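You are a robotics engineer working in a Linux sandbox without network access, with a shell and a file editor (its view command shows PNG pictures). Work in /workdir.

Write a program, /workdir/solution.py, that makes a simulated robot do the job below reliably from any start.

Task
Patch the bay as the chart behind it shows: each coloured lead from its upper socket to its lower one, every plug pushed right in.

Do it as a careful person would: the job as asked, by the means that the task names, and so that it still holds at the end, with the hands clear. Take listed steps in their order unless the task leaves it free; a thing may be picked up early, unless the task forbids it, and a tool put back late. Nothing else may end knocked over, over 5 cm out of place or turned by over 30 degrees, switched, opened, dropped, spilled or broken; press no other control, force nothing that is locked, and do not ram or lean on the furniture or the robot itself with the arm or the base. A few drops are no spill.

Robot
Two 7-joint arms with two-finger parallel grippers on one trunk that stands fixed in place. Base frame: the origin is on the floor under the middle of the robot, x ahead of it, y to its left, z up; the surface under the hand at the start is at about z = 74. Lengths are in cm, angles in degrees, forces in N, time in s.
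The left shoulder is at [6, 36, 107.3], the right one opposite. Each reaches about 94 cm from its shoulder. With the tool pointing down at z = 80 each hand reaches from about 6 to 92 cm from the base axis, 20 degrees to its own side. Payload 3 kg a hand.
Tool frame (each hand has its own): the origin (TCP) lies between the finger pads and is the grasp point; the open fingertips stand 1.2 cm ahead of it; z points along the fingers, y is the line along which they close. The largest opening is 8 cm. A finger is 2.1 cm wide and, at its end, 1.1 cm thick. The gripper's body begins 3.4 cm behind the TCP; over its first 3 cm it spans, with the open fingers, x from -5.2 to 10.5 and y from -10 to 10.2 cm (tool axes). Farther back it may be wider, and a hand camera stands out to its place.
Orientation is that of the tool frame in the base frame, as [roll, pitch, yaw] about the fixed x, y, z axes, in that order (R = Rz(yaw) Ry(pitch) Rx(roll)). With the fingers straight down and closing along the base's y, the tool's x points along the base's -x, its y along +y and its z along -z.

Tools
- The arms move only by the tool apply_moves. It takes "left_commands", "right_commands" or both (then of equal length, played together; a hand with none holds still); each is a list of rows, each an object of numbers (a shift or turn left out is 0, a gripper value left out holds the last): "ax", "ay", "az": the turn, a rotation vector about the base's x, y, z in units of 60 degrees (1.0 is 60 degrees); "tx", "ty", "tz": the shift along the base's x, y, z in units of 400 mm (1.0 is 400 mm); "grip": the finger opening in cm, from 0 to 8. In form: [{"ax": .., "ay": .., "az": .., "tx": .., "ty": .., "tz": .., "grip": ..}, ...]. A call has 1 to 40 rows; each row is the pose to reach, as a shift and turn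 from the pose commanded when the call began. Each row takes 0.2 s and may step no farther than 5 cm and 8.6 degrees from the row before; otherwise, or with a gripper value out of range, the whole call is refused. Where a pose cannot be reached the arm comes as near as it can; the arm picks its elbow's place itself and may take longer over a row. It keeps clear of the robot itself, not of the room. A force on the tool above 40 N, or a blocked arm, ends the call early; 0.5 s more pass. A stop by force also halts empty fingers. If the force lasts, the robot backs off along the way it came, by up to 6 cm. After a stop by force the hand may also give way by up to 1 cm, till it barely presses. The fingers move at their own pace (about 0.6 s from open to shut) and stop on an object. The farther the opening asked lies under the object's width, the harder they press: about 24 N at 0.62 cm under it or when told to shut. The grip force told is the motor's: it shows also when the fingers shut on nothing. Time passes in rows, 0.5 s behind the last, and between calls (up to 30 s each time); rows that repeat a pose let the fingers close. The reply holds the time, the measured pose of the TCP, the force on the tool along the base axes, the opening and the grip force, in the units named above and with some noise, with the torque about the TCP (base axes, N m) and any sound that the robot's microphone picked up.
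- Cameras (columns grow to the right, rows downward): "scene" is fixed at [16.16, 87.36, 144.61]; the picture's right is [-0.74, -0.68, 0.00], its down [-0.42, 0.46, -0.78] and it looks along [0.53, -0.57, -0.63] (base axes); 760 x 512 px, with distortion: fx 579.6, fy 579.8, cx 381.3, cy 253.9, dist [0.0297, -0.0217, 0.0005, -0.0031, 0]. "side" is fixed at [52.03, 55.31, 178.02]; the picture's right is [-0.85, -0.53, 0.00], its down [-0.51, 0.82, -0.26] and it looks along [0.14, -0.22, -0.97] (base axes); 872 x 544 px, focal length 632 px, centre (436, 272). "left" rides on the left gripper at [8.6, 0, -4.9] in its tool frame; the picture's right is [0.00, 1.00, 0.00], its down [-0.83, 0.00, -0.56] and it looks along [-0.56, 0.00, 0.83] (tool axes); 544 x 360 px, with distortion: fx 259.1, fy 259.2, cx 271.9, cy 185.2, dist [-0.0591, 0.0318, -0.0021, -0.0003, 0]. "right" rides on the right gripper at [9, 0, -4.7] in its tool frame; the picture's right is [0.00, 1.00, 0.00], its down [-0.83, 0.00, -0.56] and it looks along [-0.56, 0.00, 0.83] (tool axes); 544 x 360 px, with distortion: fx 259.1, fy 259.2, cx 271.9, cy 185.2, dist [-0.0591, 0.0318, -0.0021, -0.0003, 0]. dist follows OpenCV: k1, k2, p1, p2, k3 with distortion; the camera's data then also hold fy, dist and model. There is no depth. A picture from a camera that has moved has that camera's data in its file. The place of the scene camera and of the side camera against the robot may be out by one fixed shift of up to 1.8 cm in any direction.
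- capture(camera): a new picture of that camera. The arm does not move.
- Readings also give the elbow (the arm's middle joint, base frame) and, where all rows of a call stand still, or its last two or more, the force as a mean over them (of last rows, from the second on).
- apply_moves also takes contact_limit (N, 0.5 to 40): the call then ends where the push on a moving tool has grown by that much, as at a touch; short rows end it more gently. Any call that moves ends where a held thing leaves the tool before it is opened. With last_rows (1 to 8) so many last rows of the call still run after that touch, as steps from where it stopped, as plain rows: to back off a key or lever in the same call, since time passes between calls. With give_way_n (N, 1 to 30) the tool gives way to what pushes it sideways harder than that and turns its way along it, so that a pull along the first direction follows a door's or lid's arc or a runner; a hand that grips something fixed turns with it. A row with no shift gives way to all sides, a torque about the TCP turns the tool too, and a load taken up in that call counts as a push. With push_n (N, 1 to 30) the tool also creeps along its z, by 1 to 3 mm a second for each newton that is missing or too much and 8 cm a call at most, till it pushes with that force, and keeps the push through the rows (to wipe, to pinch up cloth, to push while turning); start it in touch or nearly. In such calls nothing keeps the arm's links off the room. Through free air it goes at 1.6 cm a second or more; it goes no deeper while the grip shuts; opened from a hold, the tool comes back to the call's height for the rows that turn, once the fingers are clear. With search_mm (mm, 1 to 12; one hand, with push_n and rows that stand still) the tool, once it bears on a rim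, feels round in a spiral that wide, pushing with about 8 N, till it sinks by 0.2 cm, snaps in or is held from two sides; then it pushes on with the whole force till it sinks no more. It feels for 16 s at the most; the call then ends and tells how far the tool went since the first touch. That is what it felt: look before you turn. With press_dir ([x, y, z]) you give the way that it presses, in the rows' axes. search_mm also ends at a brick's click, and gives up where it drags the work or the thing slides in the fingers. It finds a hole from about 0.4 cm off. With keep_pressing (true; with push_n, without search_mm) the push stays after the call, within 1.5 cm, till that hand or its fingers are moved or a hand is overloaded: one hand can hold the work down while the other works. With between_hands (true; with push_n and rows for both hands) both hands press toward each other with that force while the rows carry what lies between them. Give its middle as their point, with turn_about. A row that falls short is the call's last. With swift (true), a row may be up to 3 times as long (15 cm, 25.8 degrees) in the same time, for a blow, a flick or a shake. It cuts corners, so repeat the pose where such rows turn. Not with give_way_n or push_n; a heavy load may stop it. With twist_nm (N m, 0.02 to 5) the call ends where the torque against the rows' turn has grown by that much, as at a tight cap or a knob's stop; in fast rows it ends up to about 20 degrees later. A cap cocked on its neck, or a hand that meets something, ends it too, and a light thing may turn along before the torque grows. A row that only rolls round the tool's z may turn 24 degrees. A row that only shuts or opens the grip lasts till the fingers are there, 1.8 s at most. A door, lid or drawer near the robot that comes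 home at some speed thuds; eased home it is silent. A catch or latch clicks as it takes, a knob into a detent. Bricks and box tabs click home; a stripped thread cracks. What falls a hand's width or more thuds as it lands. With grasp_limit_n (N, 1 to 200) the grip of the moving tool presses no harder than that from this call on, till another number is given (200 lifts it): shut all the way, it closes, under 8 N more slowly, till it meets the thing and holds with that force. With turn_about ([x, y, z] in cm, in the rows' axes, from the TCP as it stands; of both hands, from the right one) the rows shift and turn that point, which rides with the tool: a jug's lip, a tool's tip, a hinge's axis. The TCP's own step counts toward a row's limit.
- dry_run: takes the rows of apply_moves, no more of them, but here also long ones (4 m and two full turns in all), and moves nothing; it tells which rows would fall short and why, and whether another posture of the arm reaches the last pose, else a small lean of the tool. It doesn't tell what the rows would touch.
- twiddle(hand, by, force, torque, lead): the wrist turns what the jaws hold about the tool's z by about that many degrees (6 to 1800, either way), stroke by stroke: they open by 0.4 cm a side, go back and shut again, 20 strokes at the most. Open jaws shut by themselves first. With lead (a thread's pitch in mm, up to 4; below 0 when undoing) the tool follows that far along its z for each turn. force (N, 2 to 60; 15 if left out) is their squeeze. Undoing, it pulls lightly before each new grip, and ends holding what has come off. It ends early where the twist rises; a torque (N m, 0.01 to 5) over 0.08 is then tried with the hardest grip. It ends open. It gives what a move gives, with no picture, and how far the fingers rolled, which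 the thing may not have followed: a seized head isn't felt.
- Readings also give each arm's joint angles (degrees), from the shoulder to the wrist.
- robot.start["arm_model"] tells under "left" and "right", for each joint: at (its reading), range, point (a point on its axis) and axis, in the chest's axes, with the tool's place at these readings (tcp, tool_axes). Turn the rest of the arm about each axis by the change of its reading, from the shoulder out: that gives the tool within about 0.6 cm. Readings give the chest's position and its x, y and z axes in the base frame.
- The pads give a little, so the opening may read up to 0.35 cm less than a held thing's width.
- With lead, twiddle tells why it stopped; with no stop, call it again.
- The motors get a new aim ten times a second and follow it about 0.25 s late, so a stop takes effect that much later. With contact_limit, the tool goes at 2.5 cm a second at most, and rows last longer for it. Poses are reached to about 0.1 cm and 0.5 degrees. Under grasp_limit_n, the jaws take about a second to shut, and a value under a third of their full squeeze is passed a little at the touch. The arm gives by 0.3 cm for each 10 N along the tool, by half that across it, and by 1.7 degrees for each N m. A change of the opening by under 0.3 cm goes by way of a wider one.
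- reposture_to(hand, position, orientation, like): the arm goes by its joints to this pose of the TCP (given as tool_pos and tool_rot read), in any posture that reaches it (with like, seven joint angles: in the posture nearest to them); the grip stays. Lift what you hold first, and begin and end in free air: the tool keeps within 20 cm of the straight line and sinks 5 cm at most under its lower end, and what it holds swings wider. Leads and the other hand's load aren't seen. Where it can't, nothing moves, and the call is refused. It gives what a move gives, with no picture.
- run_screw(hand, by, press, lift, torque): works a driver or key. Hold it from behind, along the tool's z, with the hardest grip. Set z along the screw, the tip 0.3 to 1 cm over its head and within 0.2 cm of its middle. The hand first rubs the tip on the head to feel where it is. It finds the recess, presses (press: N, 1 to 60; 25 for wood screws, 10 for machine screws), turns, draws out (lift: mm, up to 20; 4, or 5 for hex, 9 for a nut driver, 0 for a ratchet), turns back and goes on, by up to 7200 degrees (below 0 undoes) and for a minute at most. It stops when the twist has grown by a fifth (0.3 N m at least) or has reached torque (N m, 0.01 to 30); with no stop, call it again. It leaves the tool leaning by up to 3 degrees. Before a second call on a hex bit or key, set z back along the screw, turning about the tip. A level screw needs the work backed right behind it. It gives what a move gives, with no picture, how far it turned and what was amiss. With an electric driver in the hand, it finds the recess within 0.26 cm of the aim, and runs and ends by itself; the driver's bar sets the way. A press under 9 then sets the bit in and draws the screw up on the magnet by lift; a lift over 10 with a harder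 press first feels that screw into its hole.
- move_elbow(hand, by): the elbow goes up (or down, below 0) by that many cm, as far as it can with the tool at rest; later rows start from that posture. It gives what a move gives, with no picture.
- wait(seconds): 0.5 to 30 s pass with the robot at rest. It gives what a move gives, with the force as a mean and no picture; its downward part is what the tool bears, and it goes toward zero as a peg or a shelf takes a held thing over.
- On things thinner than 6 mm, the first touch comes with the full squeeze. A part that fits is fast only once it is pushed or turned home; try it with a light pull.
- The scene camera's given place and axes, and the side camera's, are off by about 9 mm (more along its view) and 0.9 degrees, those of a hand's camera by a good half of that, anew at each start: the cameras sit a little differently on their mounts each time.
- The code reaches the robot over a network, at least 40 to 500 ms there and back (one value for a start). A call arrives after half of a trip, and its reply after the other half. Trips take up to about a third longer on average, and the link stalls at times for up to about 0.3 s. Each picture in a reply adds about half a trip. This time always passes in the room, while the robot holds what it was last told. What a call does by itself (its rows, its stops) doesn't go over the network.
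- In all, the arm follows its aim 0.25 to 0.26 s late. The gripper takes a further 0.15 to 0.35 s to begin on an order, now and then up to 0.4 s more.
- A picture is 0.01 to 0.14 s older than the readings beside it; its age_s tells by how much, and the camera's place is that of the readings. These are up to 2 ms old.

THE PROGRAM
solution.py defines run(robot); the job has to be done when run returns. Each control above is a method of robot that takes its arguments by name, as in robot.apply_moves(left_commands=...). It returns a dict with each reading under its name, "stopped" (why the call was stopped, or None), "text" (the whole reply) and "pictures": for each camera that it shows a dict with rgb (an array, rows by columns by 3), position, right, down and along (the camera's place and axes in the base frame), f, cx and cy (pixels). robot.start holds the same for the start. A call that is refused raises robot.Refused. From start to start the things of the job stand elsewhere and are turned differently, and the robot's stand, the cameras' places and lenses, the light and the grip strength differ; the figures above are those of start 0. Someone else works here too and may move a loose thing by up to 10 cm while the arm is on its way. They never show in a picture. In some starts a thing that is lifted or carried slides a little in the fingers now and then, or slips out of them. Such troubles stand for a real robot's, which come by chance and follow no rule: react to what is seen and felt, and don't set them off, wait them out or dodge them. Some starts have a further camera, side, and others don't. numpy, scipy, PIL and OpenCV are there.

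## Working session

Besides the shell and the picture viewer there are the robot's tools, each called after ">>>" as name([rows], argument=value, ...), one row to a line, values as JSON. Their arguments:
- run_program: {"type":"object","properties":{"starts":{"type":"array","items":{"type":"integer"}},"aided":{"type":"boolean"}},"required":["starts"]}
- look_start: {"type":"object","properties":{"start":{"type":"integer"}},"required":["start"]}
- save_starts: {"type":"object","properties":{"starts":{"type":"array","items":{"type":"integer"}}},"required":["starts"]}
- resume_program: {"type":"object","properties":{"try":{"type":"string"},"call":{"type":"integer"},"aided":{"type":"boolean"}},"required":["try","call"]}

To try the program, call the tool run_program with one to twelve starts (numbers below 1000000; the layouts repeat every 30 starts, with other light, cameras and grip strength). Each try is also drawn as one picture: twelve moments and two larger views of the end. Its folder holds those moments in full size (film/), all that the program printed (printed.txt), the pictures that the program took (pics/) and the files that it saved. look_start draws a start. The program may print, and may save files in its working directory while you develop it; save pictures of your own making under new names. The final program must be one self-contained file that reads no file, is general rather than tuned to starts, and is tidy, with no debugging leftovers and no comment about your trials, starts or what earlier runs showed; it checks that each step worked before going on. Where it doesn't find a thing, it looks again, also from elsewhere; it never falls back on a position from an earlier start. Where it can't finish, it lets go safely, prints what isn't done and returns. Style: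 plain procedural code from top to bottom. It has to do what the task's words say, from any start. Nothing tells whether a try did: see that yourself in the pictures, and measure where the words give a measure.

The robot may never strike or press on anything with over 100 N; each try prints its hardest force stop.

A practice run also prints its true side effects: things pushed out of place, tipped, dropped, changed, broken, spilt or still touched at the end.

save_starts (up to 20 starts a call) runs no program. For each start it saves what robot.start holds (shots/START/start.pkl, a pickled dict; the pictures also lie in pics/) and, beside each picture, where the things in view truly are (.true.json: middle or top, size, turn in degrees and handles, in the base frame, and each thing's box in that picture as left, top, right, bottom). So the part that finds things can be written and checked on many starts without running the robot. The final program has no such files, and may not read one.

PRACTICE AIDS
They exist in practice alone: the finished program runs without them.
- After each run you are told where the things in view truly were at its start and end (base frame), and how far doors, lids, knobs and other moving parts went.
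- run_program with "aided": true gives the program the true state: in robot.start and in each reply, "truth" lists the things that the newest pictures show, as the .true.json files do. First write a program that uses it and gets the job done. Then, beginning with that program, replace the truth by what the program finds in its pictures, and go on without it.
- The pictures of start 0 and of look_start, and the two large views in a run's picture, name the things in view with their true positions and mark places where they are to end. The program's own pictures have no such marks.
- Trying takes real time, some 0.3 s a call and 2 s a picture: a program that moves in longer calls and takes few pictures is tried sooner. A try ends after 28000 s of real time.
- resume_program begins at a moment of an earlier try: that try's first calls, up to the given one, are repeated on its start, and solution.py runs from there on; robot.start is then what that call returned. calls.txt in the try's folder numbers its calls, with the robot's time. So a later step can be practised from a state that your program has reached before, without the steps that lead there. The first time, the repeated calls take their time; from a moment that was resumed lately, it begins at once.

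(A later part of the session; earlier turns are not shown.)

```bash
cd /workdir; sed -n 1,330p tmp/src.py
```

```text
"""Patch the bay as its chart shows, with the left hand and its camera.

Lengths are in cm and angles in degrees. Once the bay is found, places are given in its frame:
the origin is on the table under the middle of its face, x points into it, y left and z up.
A hand pose is (x, y, z, yaw, tilt); with a positive tilt the fingers lean forward.
A plug pose is (x, y, z, yaw, pitch), taken at the middle of the barrel.
"""
import contextlib
import functools
import itertools
import pickle, sys  #DBG
from types import SimpleNamespace

import cv2
import numpy as np
from scipy import ndimage
from scipy.optimize import least_squares, linear_sum_assignment
from scipy.sparse.csgraph import connected_components, dijkstra
from scipy.spatial.distance import cdist
from scipy.spatial.transform import Rotation

# The bay: sockets 0 to 7 are the lower row from left to right, 8 to 15 the upper row.
COLUMNS, SPACING, BAY_HALF_WIDTH, BAY_HEIGHT = 8, 4.2, 17.8, 10
SOCKETS = np.array([(0, (3.5 - column) * SPACING, z) for z in (2.8, 7.0) for column in range(COLUMNS)])

# A plug: the pin, the barrel that is held, and the thinner relief where the cable leaves.
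PIN, BARREL, RELIEF, RADIUS = 3.0, 2.6, 1.0, 0.7
TIP = BARREL / 2 + PIN
LEAD = 32.5  # from the middle of one barrel to that of the other
SWEEP = 14.5  # how far to the side of its socket a half plugged lead's far plug is laid

# The hand: its camera in the tool frame, and the TCP's x where the fingertips have a plug home.
CAMERA = np.array([8.6, 0, -4.9])
PUSH_TILT, HOME = 27, -4.02

# Camera places and tilts that cover the table, and the grid on which it is mapped.
STATIONS = [((-25, 28, 32), -6), ((-20, 14, 32), -14), ((-25, 0, 32), -6), ((-20, -14, 32), -14),
            ((-25, -28, 32), -6)]
CELL, MAP_CORNER, MAP_SHAPE = 0.25, np.array([-50, -70]), (300, 560)

UP = np.array([0, 0, 1.0])
rng = np.random.default_rng(0)
np.set_printoptions(precision=2, suppress=True, linewidth=200)  #DBG
def LOG(*a):  #DBG
    with open('log.txt', 'a') as f: print(*a, file=f)  #DBG
def TRUTH(job, r):  #DBG
    with open('truth.pkl', 'ab') as f: pickle.dump(dict(clock=job.reply['clock'], who=sys._getframe(2).f_code.co_name, line=sys._getframe(2).f_lineno, truth=r.get('truth'), bay=job.bay, mount=job.mount, pose=job.pose, hold=getattr(job, 'hold', None), lean=getattr(job, 'lean', None), position=r['pictures']['left']['position']), f)  #DBG
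def SAVE(job, name):  #DBG
    pickle.dump({k: v for k, v in vars(job).items() if k not in ('robot', 'reply', 'views', 'maps')}, open(name + '.pkl', 'wb'))  #DBG


# ---------------------------------------------------------------- geometry

def wrap(angle):
    return (angle + 180) % 360 - 180


def direction(yaw, pitch=0):
    yaw, pitch = np.broadcast_arrays(np.radians(yaw), np.radians(pitch))
    return np.stack([np.cos(yaw) * np.cos(pitch), np.sin(yaw) * np.cos(pitch), np.sin(pitch)], -1)


def about_z(yaw):
    return Rotation.from_euler('z', yaw, degrees=True)


def turn_of(pose):
    return Rotation.from_euler('ZY', [pose[3], 180 - pose[4]], degrees=True)


def hand_pose(position, yaw, tilt):
    """A hand pose with its yaw put into the range that the wrist can turn through."""
    return np.r_[position, wrap(yaw + 35) - 35, tilt]


def shifted(pose, shift):
    return pose + np.r_[shift, 0, 0]


def disc(diameter):
    size = int(diameter) | 1
    return cv2.getStructuringElement(cv2.MORPH_ELLIPSE, (size, size))


# ---------------------------------------------------------------- moving

def take_reading(job, reply):
    to_bay = about_z(-job.bay[3])
    job.reply = reply
    job.turn = to_bay * Rotation.from_euler('xyz', reply['left_tool_rot'], degrees=True)
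    yaw, _, pitch = job.turn.as_euler('ZXY', degrees=True)
    position = to_bay.apply(reply['left_tool_pos'] - job.bay[:3])
    job.pose = np.r_[position, job.pose[3] + wrap(yaw - job.pose[3]), wrap(180 - pitch)]


def row(job, shift=(0, 0, 0), turn=(0, 0, 0), **grip):
    shift, turn = about_z(job.bay[3]).apply(np.array([shift, turn], float))
    return dict(zip(('tx', 'ty', 'tz', 'ax', 'ay', 'az'), np.r_[shift / 40, turn / 60].tolist()), **grip)


def play(job, rows, **options):
    take_reading(job, job.robot.apply_moves(left_commands=rows, **options))
    r = job.reply; LOG(' ', r['clock'], sys._getframe(1).f_code.co_name, sys._getframe(2).f_code.co_name, job.pose, r['left_wrist_force'], r['left_opening'], r['left_grip_force'], options or '', r['stopped'] or '', r.get('heard', ''))  #DBG
    return not job.reply['stopped']


def move(job, *poses, step=3.5, grip=None, **options):
    """Move in straight lines through the poses; true if the last one was reached."""
    path, last = [], job.pose
    for pose in poses:
        count = max(np.linalg.norm(pose[:3] - last[:3]) / step, np.linalg.norm(pose[3:] - last[3:]) / 7)
        path += list(np.linspace(last, pose, int(count) + 2)[1:])
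        last = pose
    fingers = {} if grip is None else {'grip': grip}
    for first in range(0, len(path), 24):
        part = path[first:first + 24]
        rows = [row(job, pose[:3] - job.pose[:3], (turn_of(pose) * job.turn.inv()).as_rotvec(degrees=True), **fingers)
                for pose in part]
        if not play(job, rows, **options):
            return False
        if np.linalg.norm(job.pose[:3] - part[-1][:3]) > 0.8 or np.linalg.norm(job.pose[3:] - part[-1][3:]) > 1.5:
            LOG('  short of', part[-1])  #DBG
            return False
    return True


def feel(job, *poses, limit=6, step=0.4):
    """Move slowly, and stop at a touch."""
    return move(job, *poses, step=step, contact_limit=limit)


def carry(job, *poses):
    """Move with a lead in the hand, and stop if it catches: a hard pull would shift the bay."""
    return feel(job, *poses, limit=5, step=1.5)


def set_grip(job, opening):
    play(job, [row(job, grip=opening)])
    return job.reply['left_opening']


def withdraw(job):
    """Take the empty hand straight up out of the leads, and then back from the bay."""
    low = job.pose
    if low[2] < 20:
        high = np.r_[min(low[0], -9), np.clip(low[1], -30, 30), 22, low[3:]]
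        move(job, np.r_[low[:2], max(low[2], 12), low[3:]], high, step=2.5)


# ---------------------------------------------------------------- pictures

def capture(job):
    r = job.robot.capture(camera='left'); TRUTH(job, r); return r['pictures']['left']  #DBG
    return job.robot.capture(camera='left')['pictures']['left']


def camera_at(eye, yaw, tilt):
    pose = hand_pose(eye, yaw, tilt)
    return shifted(pose, -turn_of(pose).apply(CAMERA))


def look(job, eye, yaw, tilt):
    pose = camera_at(eye, yaw, tilt)
    move(job, pose, pose, grip=8)
    return capture(job)


def placed(view, bay, mount):
    """The view in the bay's frame, corrected for how the camera sits on its mount."""
    axes = np.column_stack([view['right'], view['down'], view['along']])
    to_bay = about_z(-bay[3]).as_matrix()
    right, down, along = (to_bay @ axes @ Rotation.from_rotvec(mount[3:], degrees=True).as_matrix()).T
    position = to_bay @ (view['position'] + axes @ mount[:3] - bay[:3])
    return dict(view, position=position, right=right, down=down, along=along)


def project(view, points):
    offset = points - view['position']
    depth = np.maximum(offset @ view['along'], 1e-3)
    x, y = offset @ view['right'] / depth, offset @ view['down'] / depth
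    k1, k2, p1, p2, k3 = view['dist']
    r = np.minimum(x * x + y * y, 2.5)
    gain = 1 + r * (k1 + r * (k2 + r * k3))
    return np.stack([view['cx'] + view['f'] * (x * gain + 2 * p1 * x * y + p2 * (r + 2 * x * x)),
                     view['cy'] + view['fy'] * (y * gain + p1 * (r + 2 * y * y) + 2 * p2 * x * y)], -1)


def rays(view, pixels):
    lens = np.array([[view['f'], 0, view['cx']], [0, view['fy'], view['cy']], [0, 0, 1.0]])
    flat = cv2.undistortPoints(np.array(pixels, float)[:, None], lens, np.array(view['dist'], float))[:, 0]
    return flat[:, :1] * view['right'] + flat[:, 1:] * view['down'] + view['along']


def in_sight(view, pixels, margin=3):
    """Which pixels lie in the picture and are not hidden by the open fingers."""
    height, width = view['rgb'].shape[:2]
    u, v = pixels[..., 0], pixels[..., 1]
    fingers = (v > view['cy'] + 0.27 * view['f'] - margin) & (abs(u - view['cx']) > 0.3 * view['f'] - margin)
    return (u > margin) & (u < width - margin) & (v > margin) & (v < height - margin) & ~fingers


def sample(image, pixels):
    return cv2.remap(image, pixels.astype(np.float32), None, cv2.INTER_LINEAR)


def match(image, template):
    """The correlation with the template about each pixel; the grain keeps blank areas near zero."""
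    grainy = (image + rng.normal(size=image.shape)).astype(np.float32)
    return np.pad(cv2.matchTemplate(grainy, template.astype(np.float32), cv2.TM_CCOEFF_NORMED), len(template) // 2)


def peaks(image, size, least):
    return np.nonzero((image == ndimage.maximum_filter(image, size)) & (image > least))


# ---------------------------------------------------------------- the bay, the chart and the room

def nut_map(view, half_width, low, high, cell, scales=(1,)):
    """Flatten the view on the plane of the bay's face; tell how much each place looks like a socket."""
    y, z = np.meshgrid(np.arange(-half_width, half_width, cell), np.arange(low, high, cell))
    places = np.stack([0 * y, y, z], -1)
    flat = sample(view['rgb'].min(2).astype(np.float32), project(view, places))
    scores = []
    for scale in scales:
        half = int(1.15 * scale / cell)
        u, v = abs(np.mgrid[-half:half + 1, -half:half + 1]) * cell / scale
        inside = np.minimum(0.76 - np.maximum(u, u / 2 + 0.866 * v), np.hypot(u, v) - 0.38)
        scores.append(match(flat, np.clip(0.5 + inside / 0.2, 0, 1)))
    return np.max(scores, 0), places


def rough_bay(picture):
    """The bay's place and yaw from one picture, by laying its pattern over what looks like sockets."""
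    guess = np.r_[picture['position'] + (28, 0, -26), 0]
    view = placed(picture, guess, np.zeros(6))
    scores, places = nut_map(view, 35, -8, 18, 0.1, (0.75, 0.87, 1, 1.15, 1.33))
    nuts = places[peaks(scores, 11, 0.55)]
    marks = np.ones(view['rgb'].shape[:2], np.uint8)
    for pixel in project(view, nuts).round().astype(int).tolist():
        cv2.circle(marks, pixel, 0, 0)
    closeness = np.exp(-(cv2.distanceTransform(marks, cv2.DIST_L2, 3) / 3) ** 2)
    most, bay = 10, None
    for nut, yaw in itertools.product(nuts, range(-30, 31, 2)):
        pattern = about_z(yaw).apply(SOCKETS)
        origins = view['position'] + np.arange(0.7, 1.4, 0.01)[:, None] * (nut - view['position']) - pattern[11]
        hits = sample(closeness, project(view, origins[:, None] + pattern)).sum(1)
        if hits.max() > most:
            most, bay = hits.max(), guess + np.r_[origins[hits.argmax()], yaw]
    return bay


def open_sockets(view, reach):
    """The pixel of each empty socket that shows within reach of where it is expected."""
    cell, found = 0.05, {}
    scores, places = nut_map(view, BAY_HALF_WIDTH + 2, -1, 11, cell)
    for socket, place in enumerate(SOCKETS):
        near = np.where(np.linalg.norm(places - place, axis=-1) < reach, scores, -1)
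        i, j = np.unravel_index(near.argmax(), near.shape)
        if scores[i, j] > 0.75 and scores[i, j] == scores[i - 1:i + 2, j - 1:j + 2].max():
            fine = [(a - c) / (a - 2 * b + c) / 2 for a, b, c in (scores[i, j - 1:j + 2], scores[i - 1:i + 2, j])]
            found[socket] = project(view, places[i, j] + cell * np.r_[0, fine])
    return found


def calibrate(job, pictures):
    """Fit the bay's place and the camera's mount to the sockets seen; true if they agree."""
    def errors(x, sightings):
        misses = [project(placed(picture, x[:4], x[4:]), SOCKETS[list(seen)]) - list(seen.values())
                  for picture, seen in zip(pictures, sightings) if seen]
        return np.concatenate([miss.ravel() / 0.2 for miss in misses] + [x[4:] / 0.5])

    x = np.r_[job.bay, job.mount]
    for reach in (1.9, 1.9, 0.6):
        sightings = [open_sockets(placed(picture, x[:4], x[4:]), reach) for picture in pictures]
        fit = least_squares(errors, x, loss='soft_l1', args=(sightings,))
        x = fit.x
    LOG('cal', x, [len(s) for s in sightings], np.median(abs(fit.fun)))  #DBG
    if sum(len(seen) >= 8 for seen in sightings) < 4 or np.median(abs(fit.fun)) > 2:
        return False
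    job.bay, job.mount = x[:4], x[4:]
    take_reading(job, job.reply)
    return True


def find_bay(job):
    for aside, height in ((0, 100), (-12, 104), (12, 104), (0, 96)):
        job.bay = np.zeros(4)
        take_reading(job, job.reply)
        pictures = [look(job, job.shoulder + (48, aside, 0) + height * UP, 0, 15)]
        bay = rough_bay(pictures[0])
        if bay is None:
            continue
        job.bay = bay
        take_reading(job, job.reply)
        for eye, yaw, tilt in (((-20, 0, 14), 0, 32), ((-17, 14, 18), -38, 10), ((-17, -14, 18), 38, 10),
                               ((-15, 0, 22), 0, -10)):
            pictures.append(look(job, eye, yaw, tilt))
        if calibrate(job, pictures):
            return True
    return False


def chart_in(view):
    """For each upper column of the chart its lower column and its colour, or None."""
    bright = cv2.GaussianBlur(view['rgb'].max(2).astype(np.float32), (0, 0), 0.8)
    scores = []
    for radius in (4.5, 5.5, 7, 8.5, 10):
        half = int(1.5 * radius)
        scores.append(match(bright, np.clip(radius + 0.5 - np.hypot(*np.mgrid[-half:half + 1, -half:half + 1]), 0, 1)))
    scores = np.max(scores, 0)
    i, j = peaks(scores, 9, 0.7)
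    if len(i) < 2 * COLUMNS:
        return None
    sight = rays(view, np.c_[j, i])
    dots = sight[:, 1:] / sight[:, :1]
    colours = cv2.blur(view['rgb'].astype(np.float32), (5, 5))[i, j]
    rows = []
    for left, right in itertools.permutations(dots, 2):
        width, rise = left - right
        if width > max(0.2, 3 * abs(rise)):
            off = cdist(np.linspace(left, right, COLUMNS), dots)
            if off.min(1).max() < 0.04 * width:
                rows.append(off.argmin(1))
    rows.sort(key=lambda dot: -scores[i[dot], j[dot]].sum())
    for pair in itertools.combinations(rows, 2):
        lower, upper = sorted(pair, key=lambda dot: dots[dot, 1].mean())
        unlike = cdist(np.log(colours[upper] + 20), np.log(colours[lower] + 20))
        columns = linear_sum_assignment(unlike)[1]
        if not set(lower) & set(upper) and (unlike.argmin(1) == columns).all() and unlike.min(1).max() < 0.6:
            return columns, (colours[upper] + colours[lower[columns]]) / 2
```

```bash
cd /workdir; sed -n 330,700p tmp/src.py
```

```text
            return columns, (colours[upper] + colours[lower[columns]]) / 2
    return None


def read_chart(job):
    """Lead n is the one for upper column n; job.lower holds its lower socket."""
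    for eye, tilt in (((-17, 0, 23), 48), ((-21, 0, 27), 42), ((-14, 3, 22), 52), ((-19, -5, 25), 46)):
        chart = chart_in(placed(look(job, eye, 0, tilt), job.bay, job.mount))
        if chart:
            job.lower, colours = chart[0].tolist(), chart[1]
            palest = colours[np.argmin(colours.max(1) / colours.min(1))]
            if palest.max() < 1.3 * palest.min():
                colours = colours / palest * palest.mean()
            job.palette = cv2.cvtColor(colours[None], cv2.COLOR_RGB2HSV)[0]
            return True
    return False


def bay_top(view, margin, cell, yaw):
    """The lettering along the front of the bay's top, as seen from above in axes turned by yaw."""
    x, y = np.mgrid[-2 - margin:3 + margin:cell, -10.5 - margin:10.5 + margin:cell]
    places = np.dstack([x, y, 0 * x + BAY_HEIGHT]) @ about_z(yaw).as_matrix().T
    return sample(view['rgb'].min(2).astype(np.float32), project(view, places))


def follow_bay(job, picture):
    """The bay stands loose on the table; find how far it has slid since it was first looked over."""
    job.first_view = job.first_view or placed(picture, job.bay, job.mount)
    bay = job.bay
    for margin, cell, turn in ((10.5, 0.15, 1.5), (0.6, 0.04, 0.15)):
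        view, template = placed(picture, bay, job.mount), bay_top(job.first_view, 0, cell, 0)
        yaws = turn * np.arange(-8, 9)
        scores = np.array([cv2.matchTemplate(bay_top(view, margin, cell, yaw), template, cv2.TM_CCOEFF_NORMED)
                           for yaw in yaws])
        k, i, j = np.unravel_index(scores.argmax(), scores.shape)
        bay = bay + np.r_[about_z(bay[3] + yaws[k]).apply([i * cell - margin, j * cell - margin, 0]), yaws[k]]
    slid = np.linalg.norm((bay - job.bay) * (1, 1, 1, np.radians(BAY_HALF_WIDTH)))
    LOG('   bay', bay - job.bay, round(float(scores.max()), 2))  #DBG
    if scores.max() > 0.7 and slid > 0.13:
        job.bay = bay
        take_reading(job, job.reply)


def beside_bay(points):
    return np.maximum(-points[..., 0], abs(points[..., 1]) - BAY_HALF_WIDTH)


def map_places():
    cells = np.stack(np.indices(MAP_SHAPE), -1)
    return np.dstack([MAP_CORNER + CELL * cells, np.zeros(MAP_SHAPE)])


def map_room(job):
    """Find the table by its tint. All that stands behind its front edge is to be kept clear of."""
    places = map_places()
    x, y = places[..., 0], places[..., 1]
    lit = np.zeros(places.shape, np.float32)
    for view in job.views:
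        pixels = project(view, places)
        colour = sample(cv2.medianBlur(view['rgb'], 21), pixels) * in_sight(view, pixels)[..., None]
        lit = np.where(colour.sum(2, keepdims=True) > lit.sum(2, keepdims=True), colour, lit)
    tint = np.log(lit + 5) - np.log(lit + 5).mean(2, keepdims=True)
    apron = (x > -20) & (x < 0) & (abs(y) < BAY_HALF_WIDTH + 3)
    alike = (np.linalg.norm(tint - np.median(tint[apron], 0), axis=2) < 0.06) & lit.any(2)
    parts = ndimage.label(cv2.morphologyEx((alike | apron).astype(np.uint8), cv2.MORPH_OPEN, disc(2 / CELL)))[0]
    table = (parts == np.median(parts[apron])).astype(np.uint8)
    table = ndimage.binary_fill_holes(cv2.morphologyEx(table, cv2.MORPH_CLOSE, disc(7 / CELL)))
    job.front = np.percentile(x[table], 1)
    walls = ~table & (x > job.front + 4) & ((beside_bay(places) > 3) | (x > 9))
    job.table, job.mapped_from = table, job.bay
    job.blocked = cv2.dilate(walls.astype(np.uint8), disc(4 / CELL)).astype(bool)


def to_map(job, points):
    """The points in the frame that the bay had when the room was mapped."""
    in_room = points @ about_z(-job.bay[3]).as_matrix() + job.bay[:3]
    return (in_room - job.mapped_from[:3]) @ about_z(job.mapped_from[3]).as_matrix()


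def on_map(job, grid, points):
    cells = ((to_map(job, points)[..., :2] - MAP_CORNER) / CELL).round().astype(int)
    cells = np.clip(cells, 0, np.array(MAP_SHAPE) - 1)
    return grid[cells[..., 0], cells[..., 1]]


def front_edge(job, y):
    return job.front - to_map(job, np.array([0, y, 0]))[0]


# ---------------------------------------------------------------- the leads

def hue_and_saturation(rgb):
    """The colours with the local tint of the light taken out; overexposed pixels keep their own hue."""
    smooth = cv2.GaussianBlur(rgb.astype(np.float32), (0, 0), 0.7)
    log = np.log(smooth + 6)
    tint = log - log.mean(2, keepdims=True)
    grey = np.exp(-((tint - np.median(tint, (0, 1))) ** 2).sum(2) / 0.03) + 1e-6
    local = cv2.GaussianBlur(tint * grey[..., None], (0, 0), 10) / cv2.GaussianBlur(grey, (0, 0), 10)[..., None]
    balanced = np.exp(log - np.clip(local, -0.25, 0.25)).astype(np.float32)
    hue, saturation, _ = cv2.split(cv2.cvtColor(balanced, cv2.COLOR_RGB2HSV))
    own_hue, own_saturation, value = cv2.split(cv2.cvtColor(smooth, cv2.COLOR_RGB2HSV))
    return (np.where(value > 246, own_hue, hue),
            np.where(value > 246, np.minimum(1.6 * np.minimum(saturation, own_saturation), 1), saturation))


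def white_mask(rgb, saturation, per_cm):
    """How much each pixel looks like the white lead: it is brighter than the table about it, and less blue.

    Brightness alone would miss it, or mistake the table for it, along the edge of a shadow.
    """
    smooth = cv2.GaussianBlur(rgb.astype(np.float32), (0, 0), 0.7)
    bright = smooth.max(2)
    ground = cv2.morphologyEx(bright, cv2.MORPH_CLOSE, disc(0.7 * per_cm))
    ground = cv2.morphologyEx(ground, cv2.MORPH_OPEN, disc(2.5 * per_cm)) + 2
    brighter = np.clip(((bright - ground) / np.maximum(np.minimum(255 - ground, 0.9 * ground), 15) - 0.15) / 0.55, 0, 1)
    warmth = np.log(cv2.GaussianBlur(smooth, (0, 0), 0.03 * per_cm) + 6) @ (1, -0.5, -0.5)
    plain = (ndimage.maximum_filter(saturation, 5) < 0.2) & (bright < 246)
    weight = plain * (brighter < 0.3) + 1e-6
    about = [cv2.GaussianBlur(image, (0, 0), 1.2 * per_cm) for image in (warmth * weight, weight)]
    warmer = np.where(plain, np.clip((warmth - about[0] / about[1]) / 0.07, -0.3, 1.3), 0.6 * brighter)
    lit = np.clip((bright / (ndimage.minimum_filter(bright, int(2 * per_cm)) + 2) - 1.15) / 0.3, 0, 1)
    return np.clip(0.7 * brighter + lit * warmer - 0.3, 0, 1) * np.clip((0.24 - saturation) / 0.08, 0, 1)


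def lead_masks(view, palette, distance):
    """For each lead, how much each pixel looks like it."""
    hue, saturation = hue_and_saturation(view['rgb'])
    white = palette[:, 1] < 0.18
    off = np.array([abs(wrap(hue - h)) + 40 * np.maximum(saturation - s - 0.15, 0) for h, s, _ in palette])
    off[white] = 360
    masks = []
    for lead, (_, full, _) in enumerate(palette):
        if white[lead]:
            masks.append(white_mask(view['rgb'], saturation, view['f'] / distance))
        else:
            mine = (off.argmin(0) == lead) & (off[lead] < 28)
            masks.append(np.clip((saturation - 0.1) / (0.75 * full - 0.1), 0, 1) * mine)
    return [mask.astype(np.float32) for mask in masks]


def plug_score(view, mask, plugs, edge):
    """For each plug pose, how much more the mask holds just inside its outline than just outside."""
    middle, axis = plugs[:, :3], direction(plugs[:, 3], plugs[:, 4])
    to_eye = view['position'] - middle
    ahead = (to_eye * axis).sum(1, keepdims=True)
    aside = np.linalg.norm(to_eye - ahead * axis, axis=1, keepdims=True) + 1e-6
    facing = (to_eye - ahead * axis) / aside
    frame = np.stack([axis, facing, np.cross(axis, facing)], 1)

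    def mask_at(along, radius, angle):
        local = np.stack([along, radius * np.cos(angle), radius * np.sin(angle)], -1)
        return sample(mask, project(view, middle[:, None] + local @ frame))

    spread = np.tile(np.linspace(-0.8, 0.8, 6), (len(plugs), 1))
    ones = np.ones_like(spread)
    flank = np.arccos(np.minimum(RADIUS / aside, 1)) * ones
    rims = [np.where(end * ahead > BARREL / 2, np.pi + spread * (np.pi - flank), spread * flank) for end in (1, -1)]
    along, angle = np.hstack([spread, spread, ones, -ones]), np.hstack([flank, -flank] + rims)
    barrel = (mask_at(along * (BARREL / 2 - edge), RADIUS - edge, angle)
              - mask_at(along * (BARREL / 2 + edge), RADIUS + edge, angle))
    along, angle = 0.75 * spread - BARREL / 2 - 1.3, np.pi / 2 * ones
    tail = mask_at(along, 0, angle) - (mask_at(along, 0.6, angle) + mask_at(along, 0.6, -angle)) / 2
    return 0.8 * barrel.mean(1) + 0.2 * tail.mean(1)


def fit_plug(maps, guess, spread):
    """The plug pose near the guess that fits the masks best, resting on the table if in doubt, and its score."""
    plug, spread = np.array(guess, float), np.array(spread, float)
    for stage in range(12):
        tries = plug + spread * rng.normal(size=(400 if stage < 2 else 150, 5))
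        slope = np.sin(np.radians(tries[:, 4]))
        resting = np.maximum(RADIUS + BARREL / 2 * abs(slope), 0.2 - TIP * slope)
        tries[:, 2] = np.maximum(tries[:, 2], resting - 0.05)
        score = np.mean([plug_score(view, mask, tries, max(0.3 - 0.04 * stage, 0.14)) for view, mask in maps], 0)
        best = tries[np.argsort(0.05 * abs(tries[:, 2] - resting) + 0.002 * abs(tries[:, 4]) - score)[:12]]
        plug, spread = best.mean(0), 0.3 * spread + 0.9 * best.std(0)
    return plug, np.mean([plug_score(view, mask, plug[None], 0.2)[0] for view, mask in maps])


def nearest_maps(job, lead, point):
    maps = [(view, mask) for view, mask in job.maps[lead] if in_sight(view, project(view, point), 12)]
    return sorted(maps, key=lambda pair: np.linalg.norm(pair[0]['position'] - point))[:3]


def trace_lead(job, lead):
    """Points (x, y, z, radius) along the middle of a lead, where the views agree on it."""
    soft = [cv2.GaussianBlur(mask, (0, 0), 1.8) for _, mask in job.maps[lead]]
    heights = np.arange(0.15, 11, 0.12)
    points = [np.zeros((0, 4))]
    for number, (view, mask) in enumerate(job.maps[lead]):
        thick = cv2.distanceTransform((mask > 0.5).astype(np.uint8), cv2.DIST_L2, 3)
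        i, j = np.nonzero((soft[number] > 0.42) & (thick > 1) & (thick == ndimage.maximum_filter(thick, 3)))
        pixels = np.c_[j, i][in_sight(view, np.c_[j, i])][:20000]
        if not len(pixels):
            continue
        j, i = pixels.T
        sight = rays(view, pixels)
        depths = (heights - view['position'][2]) / sight[:, 2:]
        places = view['position'] + depths[..., None] * sight[:, None]
        total, count = 0, 0
        for other, image in zip(job.views[:number] + job.views[number + 1:], soft[:number] + soft[number + 1:]):
            pixels = project(other, places)
            seen = in_sight(other, pixels)
            total = total + seen * np.minimum(sample(image, pixels) / soft[number][i, j, None], 1)
            count = count + seen
        agreement = total / np.maximum(count, 1)
        best = np.arange(len(i)), (agreement - 0.03 * heights - 0.2 / np.maximum(count, 1)).argmax(1)
        found = np.c_[places[best], (thick[i, j] - 1) * depths[best] / view['f']]
        alone = np.c_[places[:, 0], found[:, 3]][count[:, 0] == 0]
        points += [found[(agreement[best] > 0.68) & (count[:, 0] > 0)], alone]
    points = np.vstack(points)
    points = points[on_map(job, job.table, points[:, :3]) & (beside_bay(points) > 1.6 + 0.3 * points[:, 2])]
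    points = points[np.unique((points[:, :3] / 0.4).round(), axis=0, return_index=True)[1]]
    pieces = connected_components(cdist(points[:, :3], points[:, :3]) < 1.6)[1]
    return points[(np.bincount(pieces)[pieces] >= 10) | (points[:, 3] > 0.45)]


def pin_score(maps, plug):
    """How much more it looks like metal, grey but unlike the barrel, before a plug pose than behind it."""
    along, across = np.meshgrid([-2.6, -2.2, -1.8, -0.8, 0, 0.8, 1.8, 2.2, 2.6], [-0.15, 0, 0.15])
    points = plug[:3] + along[..., None] * direction(plug[3], plug[4]) + across[..., None] * direction(plug[3] + 90)
    colours = np.log([sample(view['rgb'], project(view, points)) + 10.0 for view, _ in maps])
    unlike = np.linalg.norm(colours - np.median(colours[:, :, 3:6], (1, 2), keepdims=True), axis=3)
    metal = np.minimum(unlike, 1) * np.clip((0.55 - np.ptp(colours, axis=3)) / 0.25, 0, 1)
    return metal[..., 6:].mean() - metal[..., :3].mean()


def loose_plugs(job, lead):
    """The poses of a lead's plugs that are in no socket, as far as they show."""
    missing = sum(socket not in job.plugged for socket in sockets_of(job, lead))
    taken = [SOCKETS[socket] - (2, 0, 0) for socket in sockets_of(job, lead) if socket in job.plugged]
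    points = job.traces[lead][job.traces[lead][:, 3] > 0.3, :3]
    least = 0.64 - 0.04 * min(job.failures[list(sockets_of(job, lead))].max(), 4)
    guesses, plugs = [], []
    for point in points[np.unique((points[:, :2] / 0.8).round(), axis=0, return_index=True)[1]] if missing else []:
        maps = nearest_maps(job, lead, point)
        fan = np.array([np.r_[point[:2], max(point[2], RADIUS), yaw, 0] for yaw in range(0, 180, 15)])
        scores = sum((plug_score(view, mask, fan, 0.4) for view, mask in maps), np.zeros(len(fan))) / max(len(maps), 1)
        guesses.append((scores.max(), fan[scores.argmax()], maps))
    for likeness, guess, maps in sorted(guesses, key=lambda guess: -guess[0])[:12]:
        if likeness < 0.2 or len(plugs) == missing or any(np.linalg.norm(guess[:3] - other) < 1.4 for other in taken):
            continue
        fitted = [fit_plug(maps, guess + (0, 0, 0, flip, 0), (0.35, 0.35, 0.35, 12, 8)) for flip in (0, 180)]
        plug, score = max(((plug, score + 0.2 * pin_score(maps, plug)) for plug, score in fitted), key=lambda fit: fit[1])
        LOG('   plug', lead, plug, round(float(likeness), 2), round(float(score), 2), round(float(pin_score(maps, plug)), 2))  #DBG
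        if score > least and all(np.linalg.norm(plug[:3] - other) > 1.1 for other in taken):
            plugs.append(np.r_[plug[:3], wrap(plug[3]), plug[4]])
        taken.append(plug[:3])
    return plugs


def plug_in(job, socket):
    """The pose of the plug in a socket; it counts as right in unless it is clearly seen to stand out."""
    plugs = np.array([np.r_[SOCKETS[socket] - (BARREL / 2 + out) * direction(0, droop), 0, droop]
                      for out in np.arange(0, PIN - 0.4, 0.1) for droop in np.arange(0, 1 + 6 * out, 4)])
    maps = nearest_maps(job, lead_of(job, socket), plugs[0, :3])
    scores = sum((plug_score(view, mask, plugs, 0.2) for view, mask in maps), 0 * plugs[:, 0]) / max(len(maps), 1)
    if plugs[scores.argmax(), 0] < -1.5 or scores.max() < 0.5: LOG('   out', socket, plugs[scores.argmax()], round(scores.max(), 2), round(scores[0], 2))  #DBG
    return plugs[scores.argmax() if scores.max() > max(0.4, scores[0] + 0.15) else 0]


def survey(job):
    """Look over the whole table: where the leads lie, and whether the plugs are still in."""
    withdraw(job)
    stations = STATIONS if job.pose[1] > 0 else STATIONS[::-1]
    wander = rng.uniform(-1, 1, 3) * (2, 3, 1.5) * (job.misses > 0)
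    pictures = [look(job, eye + wander * (eye[1] != 0), 0, tilt) for eye, tilt in stations]
    follow_bay(job, pictures[len(pictures) // 2])
    job.views = [placed(picture, job.bay, job.mount) for picture in pictures]
    if job.table is None:
        map_room(job)
    masks = [lead_masks(view, job.palette, 33) for view in job.views]
    job.maps = [list(zip(job.views, of_lead)) for of_lead in zip(*masks)]
    job.traces = [trace_lead(job, lead) for lead in range(COLUMNS)]
    empty = {socket for view in job.views[1:-1] for socket in open_sockets(view, 0.4)}
    LOG('survey', job.reply['clock'], 'unseen', sorted(set(range(16)) - empty - set(job.plugged)), 'emptied', empty & set(job.plugged), [len(t) for t in job.traces])  #DBG
    out = {socket: -plug_in(job, socket)[0] - BARREL / 2 for socket in job.plugged}
    job.plugged = {socket: home and out[socket] < 0.35 for socket, home in job.plugged.items()
                   if socket not in empty or (out[socket] > 1 and job.misses < 3)}
    job.plugs = [loose_plugs(job, lead) for lead in range(COLUMNS)]


# ---------------------------------------------------------------- planning

def sockets_of(job, lead):
    return job.lower[lead], COLUMNS + lead


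def lead_of(job, socket):
    return socket - COLUMNS if socket >= COLUMNS else job.lower.index(socket)


def anchor_of(job, lead):
    """The socket that holds one end of the lead, or None."""
    return next((socket for socket in sockets_of(job, lead) if socket in job.plugged), None)


@functools.cache
def hand_outline():
    """Points on the gripper's body, the camera, the wrist and the fingers, in the tool frame."""
    body = [(side * min(x, 5.2 if abs(y) < 9 else 4), y, -back) for side in (-1, 1)
            for y in np.linspace(-10.2, 10.2, 17)
            for x, back in ((0, 3.4), (2.5, 3.4), (3.5, 3.7), (4.4, 4.4), (5.2, 5.5), (5.2, 10))]
    camera = [(x, y, -back) for y in (-2, 0, 2) for x, back in ((7, 5), (8.9, 4.4), (10.5, 5.6), (10.5, 10))]
    wrist = [7 * direction(angle) - back * UP for angle in range(0, 360, 30) for back in (14, 22, 30)]
    fingers = [(x, side * y, z) for x in (-1, 1) for side in (-1, 1) for y, z in ((1, 1), (2.6, 1), (4, -1.5))]
    return np.array(body + camera + wrist + fingers, float)


def fits(job, pose):
    """Whether the arm reaches the pose with the hand clear of the room, the bay and the plugs in it."""
    turn = turn_of(pose)
    wrist = about_z(job.bay[3]).apply(pose[:3] - turn.apply(16 * UP)) + job.bay[:3]
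    points = pose[:3] + turn.apply(hand_outline())
    ahead, left, _ = wrist - job.shoulder
    if not 25 < np.hypot(ahead, left) < 78 or not -185 < pose[3] + job.bay[3] - np.degrees(np.arctan2(left, ahead)) < 135:
        return False
    if points[:, 2].min() < 0 or beside_bay(points).min() < 0.6 or on_map(job, job.blocked, points).any():
        return False
    near = points[points[:, 0] > -BARREL - RELIEF - 0.5]
    return not any(((abs(near[:, 1] - y) < 1.4) & (near[:, 2] < z + 1)).any() for _, y, z in SOCKETS[list(job.plugged)])


def tip_depth(tilt):
    """How far the fingertips' lowest corner lies under the TCP."""
    return 1.2 * np.cos(np.radians(tilt)) + 1.05 * abs(np.sin(np.radians(tilt)))


def clutter(points, pose, opening):
    """The weight of the points that the fingers would meet on their way down to the pose."""
    along, across, _ = ((points[:, :3] - pose[:3]) @ about_z(pose[3]).as_matrix()).T
    radius = np.clip(points[:, 3], 0.15, RADIUS)
    overlap = points[:, 2] + RADIUS * (radius > 0.3) - pose[2] + tip_depth(pose[4])
    lean = 1.2 * np.sin(np.radians(pose[4]))
    inside = (abs(along - lean / 2) < 1.1 + lean / 2 + radius) & (abs(across) < opening / 2 + 1.1 + radius)
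    return (inside * points[:, 4] * np.clip(0.7 + 4 * overlap, 0, 1)).sum()


def other_points(job, lead, middle, axis):
    """Points (x, y, z, radius, weight) on the leads about a place, but for this lead's on the line through it.

    A pin hinders the fingers most, and a cable that lies on the table least.
    """
    points = []
    for other, (trace, plugs) in enumerate(zip(job.traces, job.plugs)):
        pins = [np.r_[plug[:3] + out * direction(*plug[3:]), 0.25, 1.5]
                for plug in plugs for out in np.arange(1.7, TIP, 0.5)]
        trace = np.vstack([np.c_[trace, np.where((trace[:, 3] > 0.3) | (trace[:, 2] > 0.55), 0.7, 0.5)]] + pins)
        apart = np.linalg.norm(np.cross((trace[:, :3] - middle) * (1, 1, 0.4), axis), axis=1) > 0.9
        points.append(trace[(apart | (other != lead)) & (np.linalg.norm(trace[:, :2] - middle[:2], axis=1) < 8)])
    return np.vstack(points)


def history(job, pose):
    """The cost of trying again where a grasp was tried before."""
    return 2.5 * sum(np.linalg.norm((pose - old) * (1, 1, 1, 0.05, 0.05)) < 2 for old in job.tried)


def pose_on(plug, tilt, skew, back, bite):
    """The hand pose that holds a plug back from its middle, with the tips so far under its axis."""
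    rise = (tip_depth(tilt) - bite) * direction(plug[3], plug[4] + 90)
    x, y, z = plug[:3] - back * direction(plug[3], plug[4]) + rise
    tilt += plug[4] * np.cos(np.radians(skew))
    return hand_pose((x, y, max(z, tip_depth(tilt) + 0.08)), plug[3] + skew, tilt)


def cheapest(options):
    return min(filter(None, options), key=lambda option: option.cost, default=None)


def best_grasp(job, lead, plug, choices):
```

```bash
cd /workdir; sed -n 700,1010p tmp/src.py
```

```text
def best_grasp(job, lead, plug, choices):
    """The best of the choices (cost, style, opening) of holding a plug that there is room for, or None."""
    around = other_points(job, lead, plug[:3], direction(plug[3], plug[4]))
    options = []
    for cost, style, opening in choices:
        pose = pose_on(plug, *style)
        if fits(job, pose):
            cost += clutter(around, pose, opening) + history(job, pose)
            options.append(SimpleNamespace(cost=cost, pose=pose, opening=opening, style=style, plug=plug))
    return cheapest(options)


def plug_grasp(job, lead, plug, socket):
    """The best way to take a plug for a socket, or None.

    For the lower row the hand must lean well forward to keep its body off the bay. For the upper
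    row a shallow bite will do, which leaves behind any cable that lies along the plug.
    """
    if socket < COLUMNS:
        holds, backs = ((0, 26, 0.55), (0.1, 22, 0.55)), (1.1,)
    else:
        holds, backs = ((0, 6, 0.38), (0.4, 17, 0.5), (0.6, 26, 0.55)), (0.5, -0.5, 1.0)
    choices = []
    for (cost, tilt, bite), skew, back, opening in itertools.product(holds, (0, -12, 12, -22, 22), backs, (3, 2.3)):
        if opening > 2.5 or skew == 0:
            cost += 0.02 * abs(skew) + 0.3 * (back != backs[0]) + 0.2 * (opening < 2.5)
            choices.append((cost + 0.1 * max(abs(plug[4]) - 10, 0), (tilt, skew, back, bite), opening))
    return best_grasp(job, lead, plug, choices)


def shifting_grasp(job, lead, plug):
    """The best way to take a plug by its barrel or its pin only to move it into the open, or None."""
    holds = [(3, 0, 0, 2.4), (3, 0, -2.9, 1.4), (3.3, 0, -3.8, 1.4), (3.4, 0, -2.9, 0.9), (3.7, 0, -3.8, 0.9)]
    for side in (-1, 1):
        holds += [(3.8, 25 * side, 0, 3.2), (3.8, 25 * side, -3.3, 2.2), (4.5, 45 * side, -3.8, 3)]
    return best_grasp(job, lead, plug, [(cost + 0.02 * tilt + 0.005 * flip, (tilt, skew + flip, back, bite), opening)
                                        for cost, skew, back, opening in holds for flip in (0, 180)
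                                        for tilt, bite in ((0, 0.38), (13, 0.45), (26, 0.55))])


def cable_grasp(job, lead):
    """The best way to take a lead by its cable near a loose plug, to move it into the open; or None."""
    points, anchor = job.traces[lead], anchor_of(job, lead)
    if not len(points):
        return None
    gaps = cdist(points[:, :3], points[:, :3])

    def lengths_from(place):
        off = np.linalg.norm(points[:, :3] - place, axis=1)
        return off.min() + dijkstra(np.maximum(gaps, 3 * gaps - 2.4), indices=off.argmin())

    if job.plugs[lead]:
        lengths = np.min([lengths_from(plug[:3]) for plug in job.plugs[lead]], 0)
    elif anchor is not None:
        lengths = LEAD - lengths_from(SOCKETS[anchor] - (BARREL / 2, 0, 0))
    else:
        lengths = lengths_from(points[lengths_from(points[0, :3]).argmax(), :3])
    options = []
    for n in np.nonzero((lengths > 2.8) & (lengths < 20) & (points[:, 3] < 0.3))[0][::2]:
        near = np.linalg.norm(points[:, :2] - points[n, :2], axis=1) < 1.3
        middle = np.r_[points[near, :2].mean(0), np.median(points[near, 2])]
        offsets = (points[near, :3] - middle) * (1, 1, 0)
        extent, axes = np.linalg.eigh(offsets.T @ offsets)
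        if near.sum() < 5 or extent[1] > 0.12 * extent[2]:
            continue
        axis = axes[:, 2] * (1 if offsets @ axes[:, 2] @ lengths[near] < 0 else -1)
        heading = np.degrees(np.arctan2(axis[1], axis[0]))
        around = other_points(job, lead, middle, axis)
        for flip, tilt in itertools.product((0, 180), (0, 12, 24)):
            pose = hand_pose(np.r_[middle[:2], max(middle[2] - 1.2, 0.06) + tip_depth(tilt)], heading + flip, tilt)
            if fits(job, pose):
                cost = 3.3 + 0.2 * lengths[n] + 2 * (lengths[n] > 9) + 0.03 * tilt + 0.005 * flip
                cost += 2 * clutter(around, pose, 1.8) + history(job, pose)
                plug = np.r_[middle + lengths[n] * axis, heading, 0]
                options.append(SimpleNamespace(cost=cost, pose=pose, opening=1.8, style=None, plug=plug, middle=middle))
    return cheapest(options)


def crowding(job, leads, middle, yaw, ahead, behind, aside):
    """How much of these leads lies in a rectangle on the table; their plugs count most."""
    points = np.vstack([job.traces[lead] for lead in leads] + [[[99, 99, 0, 0]]])
    along, across, _ = about_z(-yaw).apply(points[:, :3] - middle).T
    inside = (along < ahead) & (along > -behind) & (abs(across) < aside)
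    return (inside * np.where(points[:, 3] > 0.3, 0.2, 0.02) * (1 + points[:, 2] / 2)).sum()


def parking(job, lead, grasp, spots):
    """The hand pose that lays the grasped plug on the freest of the spots (cost, x, y, yaw), or None."""
    plug, pose, anchor = grasp.plug, grasp.pose, anchor_of(job, lead)
    tilt = pose[4] - plug[4] * np.cos(np.radians(pose[3] - plug[3]))
    flip, reach = 180 * (abs(wrap(pose[3] - plug[3])) > 90), LEAD - length_behind(grasp)
    others = [other for other in range(COLUMNS) if other != lead]
    options = []
    for cost, x, y, yaw in spots:
        spot = np.array([x, y, RADIUS, yaw, 0])
        goal = hand_pose(np.r_[x, y, tip_depth(tilt) + 0.3] - reach * direction(yaw), yaw + flip, tilt)
        later = pose_on(spot, 26, 0, 1, 0.5)
        cost += crowding(job, others, spot[:3], yaw, 4, 4, 4) + 0.5 * crowding(job, others, spot[:3], yaw, 7, 8, 5.5)
        cost += history(job, later) + 0.005 * abs(goal[3] - pose[3]) + 2 * (abs(goal[3] - pose[3]) > 180)
        if anchor is not None:
            cost += max(np.linalg.norm(goal[:3] - SOCKETS[anchor]) + 3 - length_behind(grasp), 0)
        options.append((cost, goal, later))
    for _, goal, later in sorted(options, key=lambda option: option[0]):
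        if fits(job, goal) and all(fits(job, shifted(later, (dx, dy, 0))) for dx in (0, 2) for dy in (-2.5, 2.5)):
            return goal
    return None


def curling_side(job, lead, plug):
    """To which side of a plug (1 left, -1 right) its lead bends; the cable keeps that bend."""
    partners = [other for other in job.plugs[lead] if np.linalg.norm(other[:3] - plug[:3]) > 1]
    rest = np.array(partners) if len(partners) == 1 else job.traces[lead]
    return 1 if (rest[:, :3] - plug[:3]).sum(0) @ direction(plug[3] + 90) > 0 else -1


def length_behind(grasp):
    """How much of the lead lies between the fingers and the far plug's barrel."""
    return LEAD - (grasp.plug[:3] - grasp.pose[:3]) @ direction(grasp.plug[3])


def trailing_cost(job, leads, y, side):
    """The cost of laying a far end to one side of y: it should cross none of these leads, nor adjoin their plugs."""
    landing = np.array([-19, y + SWEEP * side, 0])
    gaps = [np.linalg.norm((plug[:3] - landing) * (1.3, 1, 0)) for lead in leads for plug in job.plugs[lead]]
    crossed = crowding(job, leads, landing - (0, 2.5 * side, 0), 90 * side, 8, 8, 4)
    return min(0.3 * crossed, 1) + sum(np.clip(0.7 * (7.5 - gap), 0, 2.5) for gap in gaps)


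def between(y, ends, margin=0):
    return min(ends) - margin < y < max(ends) + margin


def finish_leads(job, plan):
    """Add to a plan each upper socket whose turn has come.

    The hand cannot work under a plug or just left of one, so an upper socket waits for the lower
    ones there. It also waits while the far end of another lead lies across that of its own.
    """
    unfilled, staying, loops = {job.lower[lead] for lead in plan.rest}, [], []
    for lead, leg, tip in reversed(plan.ends):
        if unfilled & {lead - 1, lead} or any(min(leg, tip) < max(end[1:]) and max(leg, tip) > min(end[1:]) for end in staying):
            staying.insert(0, (lead, leg, tip))
        else:
            plan.steps = plan.steps + [(COLUMNS + lead, 0)]
            loops.append((leg, SOCKETS[lead, 1]))
    for _, leg, _ in staying:
        plan.cost += 0.3 + sum(0.5 * between(leg, loop) + 0.3 * between(leg, loop, 1) for loop in loops)
    plan.ends, plan.loops = staying, plan.loops + loops
    return plan


def start_lead(job, plan, lead, side, holds, crossings):
    """The plan with a lead put into its lower socket next, and its far end laid to this side."""
    socket, rest = job.lower[lead], plan.rest - {lead}
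    leg = SOCKETS[socket, 1]
    tip = leg + (SWEEP + TIP) * side
    ways, cost = [7], plan.cost + 0.3 * (side * (socket - lead) < 0) + sum(crossings[lead, side, other] for other in rest)
    for plug, curl, effort in holds[lead]:
        buried = plug[0] > -16 and any(between(plug[1], span, 2.5) for span in plan.loops + [end[1:2] for end in plan.ends])
        ways.append(effort * (0.3 + 0.05 * len(rest)) + 4 * buried + (1.5 + job.failures[socket]) * (curl == -side))
        cost += buried
    for _, other_leg, other_tip in plan.ends:
        other_plug = other_tip - np.copysign(TIP, other_tip - other_leg)
        cost += np.clip(0.7 * (7.5 - abs(leg + SWEEP * side - other_plug)), 0, 3)
        cost += 1.5 * between(leg + SWEEP * side, (other_leg, other_tip)) + 0.5 * between(other_plug, (leg, tip))
    cost += sum(between(leg, loop) + 0.5 * between(leg, loop, 5) for loop in plan.loops)
    cost += min(ways) + 0.1 * job.failures[socket] * len(rest)
    return finish_leads(job, SimpleNamespace(cost=cost, steps=plan.steps + [(socket, side)], rest=rest,
                                             ends=plan.ends + [(lead, leg, tip)], loops=plan.loops))


def next_step(job, wanted, retry):
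    """The socket to fill next and, for a new lead, the side (1 left, -1 right) on which its far end is to lie.

    Orders and sides are searched for those that keep the far ends apart and bury few of the plugs
    still to come. A plan lists the y of each far end's socket and pin, and of each finished loop's ends.
    """
    waiting = frozenset(lead_of(job, socket) for socket in wanted if socket < COLUMNS)
    ends, loops = [], []
    for socket in filter(lambda socket: socket < COLUMNS, job.plugged):
        lead, leg = lead_of(job, socket), SOCKETS[socket, 1]
        if COLUMNS + lead in wanted:
            ys = [plug[1] + np.copysign(TIP, plug[1] - leg) for plug in job.plugs[lead]] or [leg, *job.traces[lead][:, 1]]
            ends.append((lead, leg, max(ys, key=lambda y: abs(y - leg))))
        else:
            loops.append((leg, SOCKETS[lead, 1]))
    plans = [finish_leads(job, SimpleNamespace(cost=0, steps=[], rest=waiting, ends=ends, loops=loops))]
    if plans[0].steps or not waiting:
        return min(plans[0].steps or [(wanted[0], 0)], key=lambda step: job.failures[step[0]] // 3)
    holds, crossings = {lead: [] for lead in waiting}, {}
    for lead in waiting:
        for plug in job.plugs[lead]:
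            grasp = plug_grasp(job, lead, plug, job.lower[lead])
            holds[lead].append((plug, curling_side(job, lead, plug), grasp.cost) if grasp and grasp.cost < 3 else (plug, 0, 5))
        for side, other in itertools.product((1, -1), waiting):
            crossings[lead, side, other] = trailing_cost(job, [other], SOCKETS[job.lower[lead], 1], side)
    for _ in waiting:
        options = [start_lead(job, plan, lead, side, holds, crossings) for plan in plans for lead in plan.rest
                   for side in (1, -1) if plan.steps or retry not in wanted or retry >= COLUMNS or retry == job.lower[lead]]
        kept = {}
        for plan in sorted(options, key=lambda plan: plan.cost):
            kept.setdefault(plan.rest, {}).setdefault(tuple(plan.ends), plan)
        plans = [plan for alike in kept.values() for plan in list(alike.values())[:6]]
    LOG('  plan', round(plans[0].cost, 1), ' '.join('ROYGBVWP'[lead_of(job, s)] + ' lr'[side].strip() for s, side in plans[0].steps))  #DBG
    return plans[0].steps[0]


def astray(job, lead):
    """Whether a half plugged lead's far plug has come to lie where the loops of the other leads will cover it."""
    if anchor_of(job, lead) is None:
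        return False
    if not job.plugs[lead]:
        return not (job.traces[lead][:, 0] < -15.5).any()
    x, y, z = job.plugs[lead][0][:3]
    return (x > -13 and abs(y) < BAY_HALF_WIDTH + 4) or z > 2.5


# ---------------------------------------------------------------- handling

def hover(job, pose, opening):
    """Bring the open fingers to 4 cm over a pose, slowly where the walls may be near."""
    inner = np.r_[min(pose[0], -7), np.clip(pose[1], -26, 26), 22, pose[3:]]
    over = np.r_[pose[:2], 16, pose[3:]]
    turned = np.r_[-18, np.clip(pose[1], -20, 20), 24, pose[3:]]
    if not move(job, turned if abs(pose[3]) > 40 else job.pose, inner, grip=opening):
        return False
    if np.linalg.norm(over[:2] - inner[:2]) > 0 and not feel(job, over, step=0.5):
        return False
    return move(job, over, shifted(pose, 4 * UP), step=2)


def shut_on(job, least, most):
    """Shut the fingers; true if what they hold has a width between these, or else they open again."""
    job.width = set_grip(job, 0)
    if not least < job.width < most:
        set_grip(job, job.width + 1.2)
    return least < job.width < most


def holding(job):
    return abs(job.reply['left_opening'] - job.width) < 0.2 * job.width + 0.06


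def take_plug(job, lead, grasp):
    """Look again from close by, and shut the fingers on the plug; true if it is held."""
    maps = nearest_maps(job, lead, grasp.plug[:3])[:2]
    across = (grasp.plug[3] + 180) % 180 - 90
    eye = grasp.plug[:3] - 19 * direction(across, -56)
    if abs(across) < 50 and fits(job, camera_at(eye, across, 0)):
        view = placed(look(job, eye, across, 0), job.bay, job.mount)
        maps.append((view, lead_masks(view, job.palette, 19)[lead]))
    if not hover(job, grasp.pose, grasp.opening):
        return False
    view = placed(capture(job), job.bay, job.mount)
    close = view, lead_masks(view, job.palette, 12)[lead]
    plug, _ = fit_plug([close] + maps, grasp.plug, (0.15, 0.15, 0.15, 3, 4))
    score = plug_score(*close, plug[None], 0.2)[0]
    LOG('  close', plug, plug - grasp.plug, round(score, 2))  #DBG
    if score < 0.3:
        return False
    if abs(plug[2] - RADIUS) < 0.15 and abs(plug[4]) < 3:
        plug[2], plug[4] = RADIUS, 0
    pose = pose_on(plug, *grasp.style)
    feel(job, shifted(pose, 1.5 * UP), pose, step=0.3, limit=5)
    by_pin = grasp.style[2] < -BARREL
    if job.pose[2] > pose[2] + 0.2:
        set_grip(job, 0.9 if by_pin else 1.8)
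        feel(job, pose, step=0.2, limit=7)
    least, most = (0.1, 0.8) if by_pin else (1.05, 1.5)
    if job.pose[2] > pose[2] + grasp.style[3] - 0.1 or not shut_on(job, least, most):
        return False
    job.hold = job.turn.inv().apply(plug[:3] - job.pose[:3]) * (1, 0, 1)
    job.lean = job.pose[4] - plug[4]
    capture(job)  #DBG
    return True


def take_cable(job, lead, grasp):
    """Look again from close by, and shut the fingers on the cable, lower down if need be; true if it is held."""
    if not hover(job, grasp.pose, grasp.opening):
        return False
    view = placed(capture(job), job.bay, job.mount)
    shifts = np.linspace(-0.8, 0.8, 17)[:, None] * direction(grasp.plug[3] + 90)
    line = grasp.middle + np.linspace(-0.8, 0.8, 9)[:, None] * direction(grasp.plug[3])
    mask = cv2.GaussianBlur(lead_masks(view, job.palette, 12)[lead], (0, 0), 2)
    seen = sample(mask, project(view, shifts[:, None] + line)).mean(1)
    LOG('  close cable', round(float(seen.max()), 2), shifts[seen.argmax()])  #DBG
    if seen.max() < 0.5:
        return False
    pose = shifted(grasp.pose, shifts[seen.argmax()])
    lowest = tip_depth(pose[4]) + 0.06
    for z in np.arange(pose[2], lowest - 1.4, -1.5)[:3]:
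        pose[2] = max(z, lowest)
        if feel(job, shifted(pose, 0.5 * UP), step=0.25, limit=3):
            feel(job, pose, step=0.1, limit=2)
        if job.pose[2] > pose[2] + 0.5:
            return False
        if shut_on(job, 0.12, 0.9):
            return True
    return False


def with_plug_at(job, middle):
    """The hand pose that has the held plug level and square to the bay, with its barrel at this place."""
    pose = hand_pose(middle, 0, job.lean)
    return shifted(pose, -turn_of(pose).apply(job.hold))


def carry_lead(job, lead, grasp, goal):
    """Lift a whole lead, and bring the hand to the goal.
```

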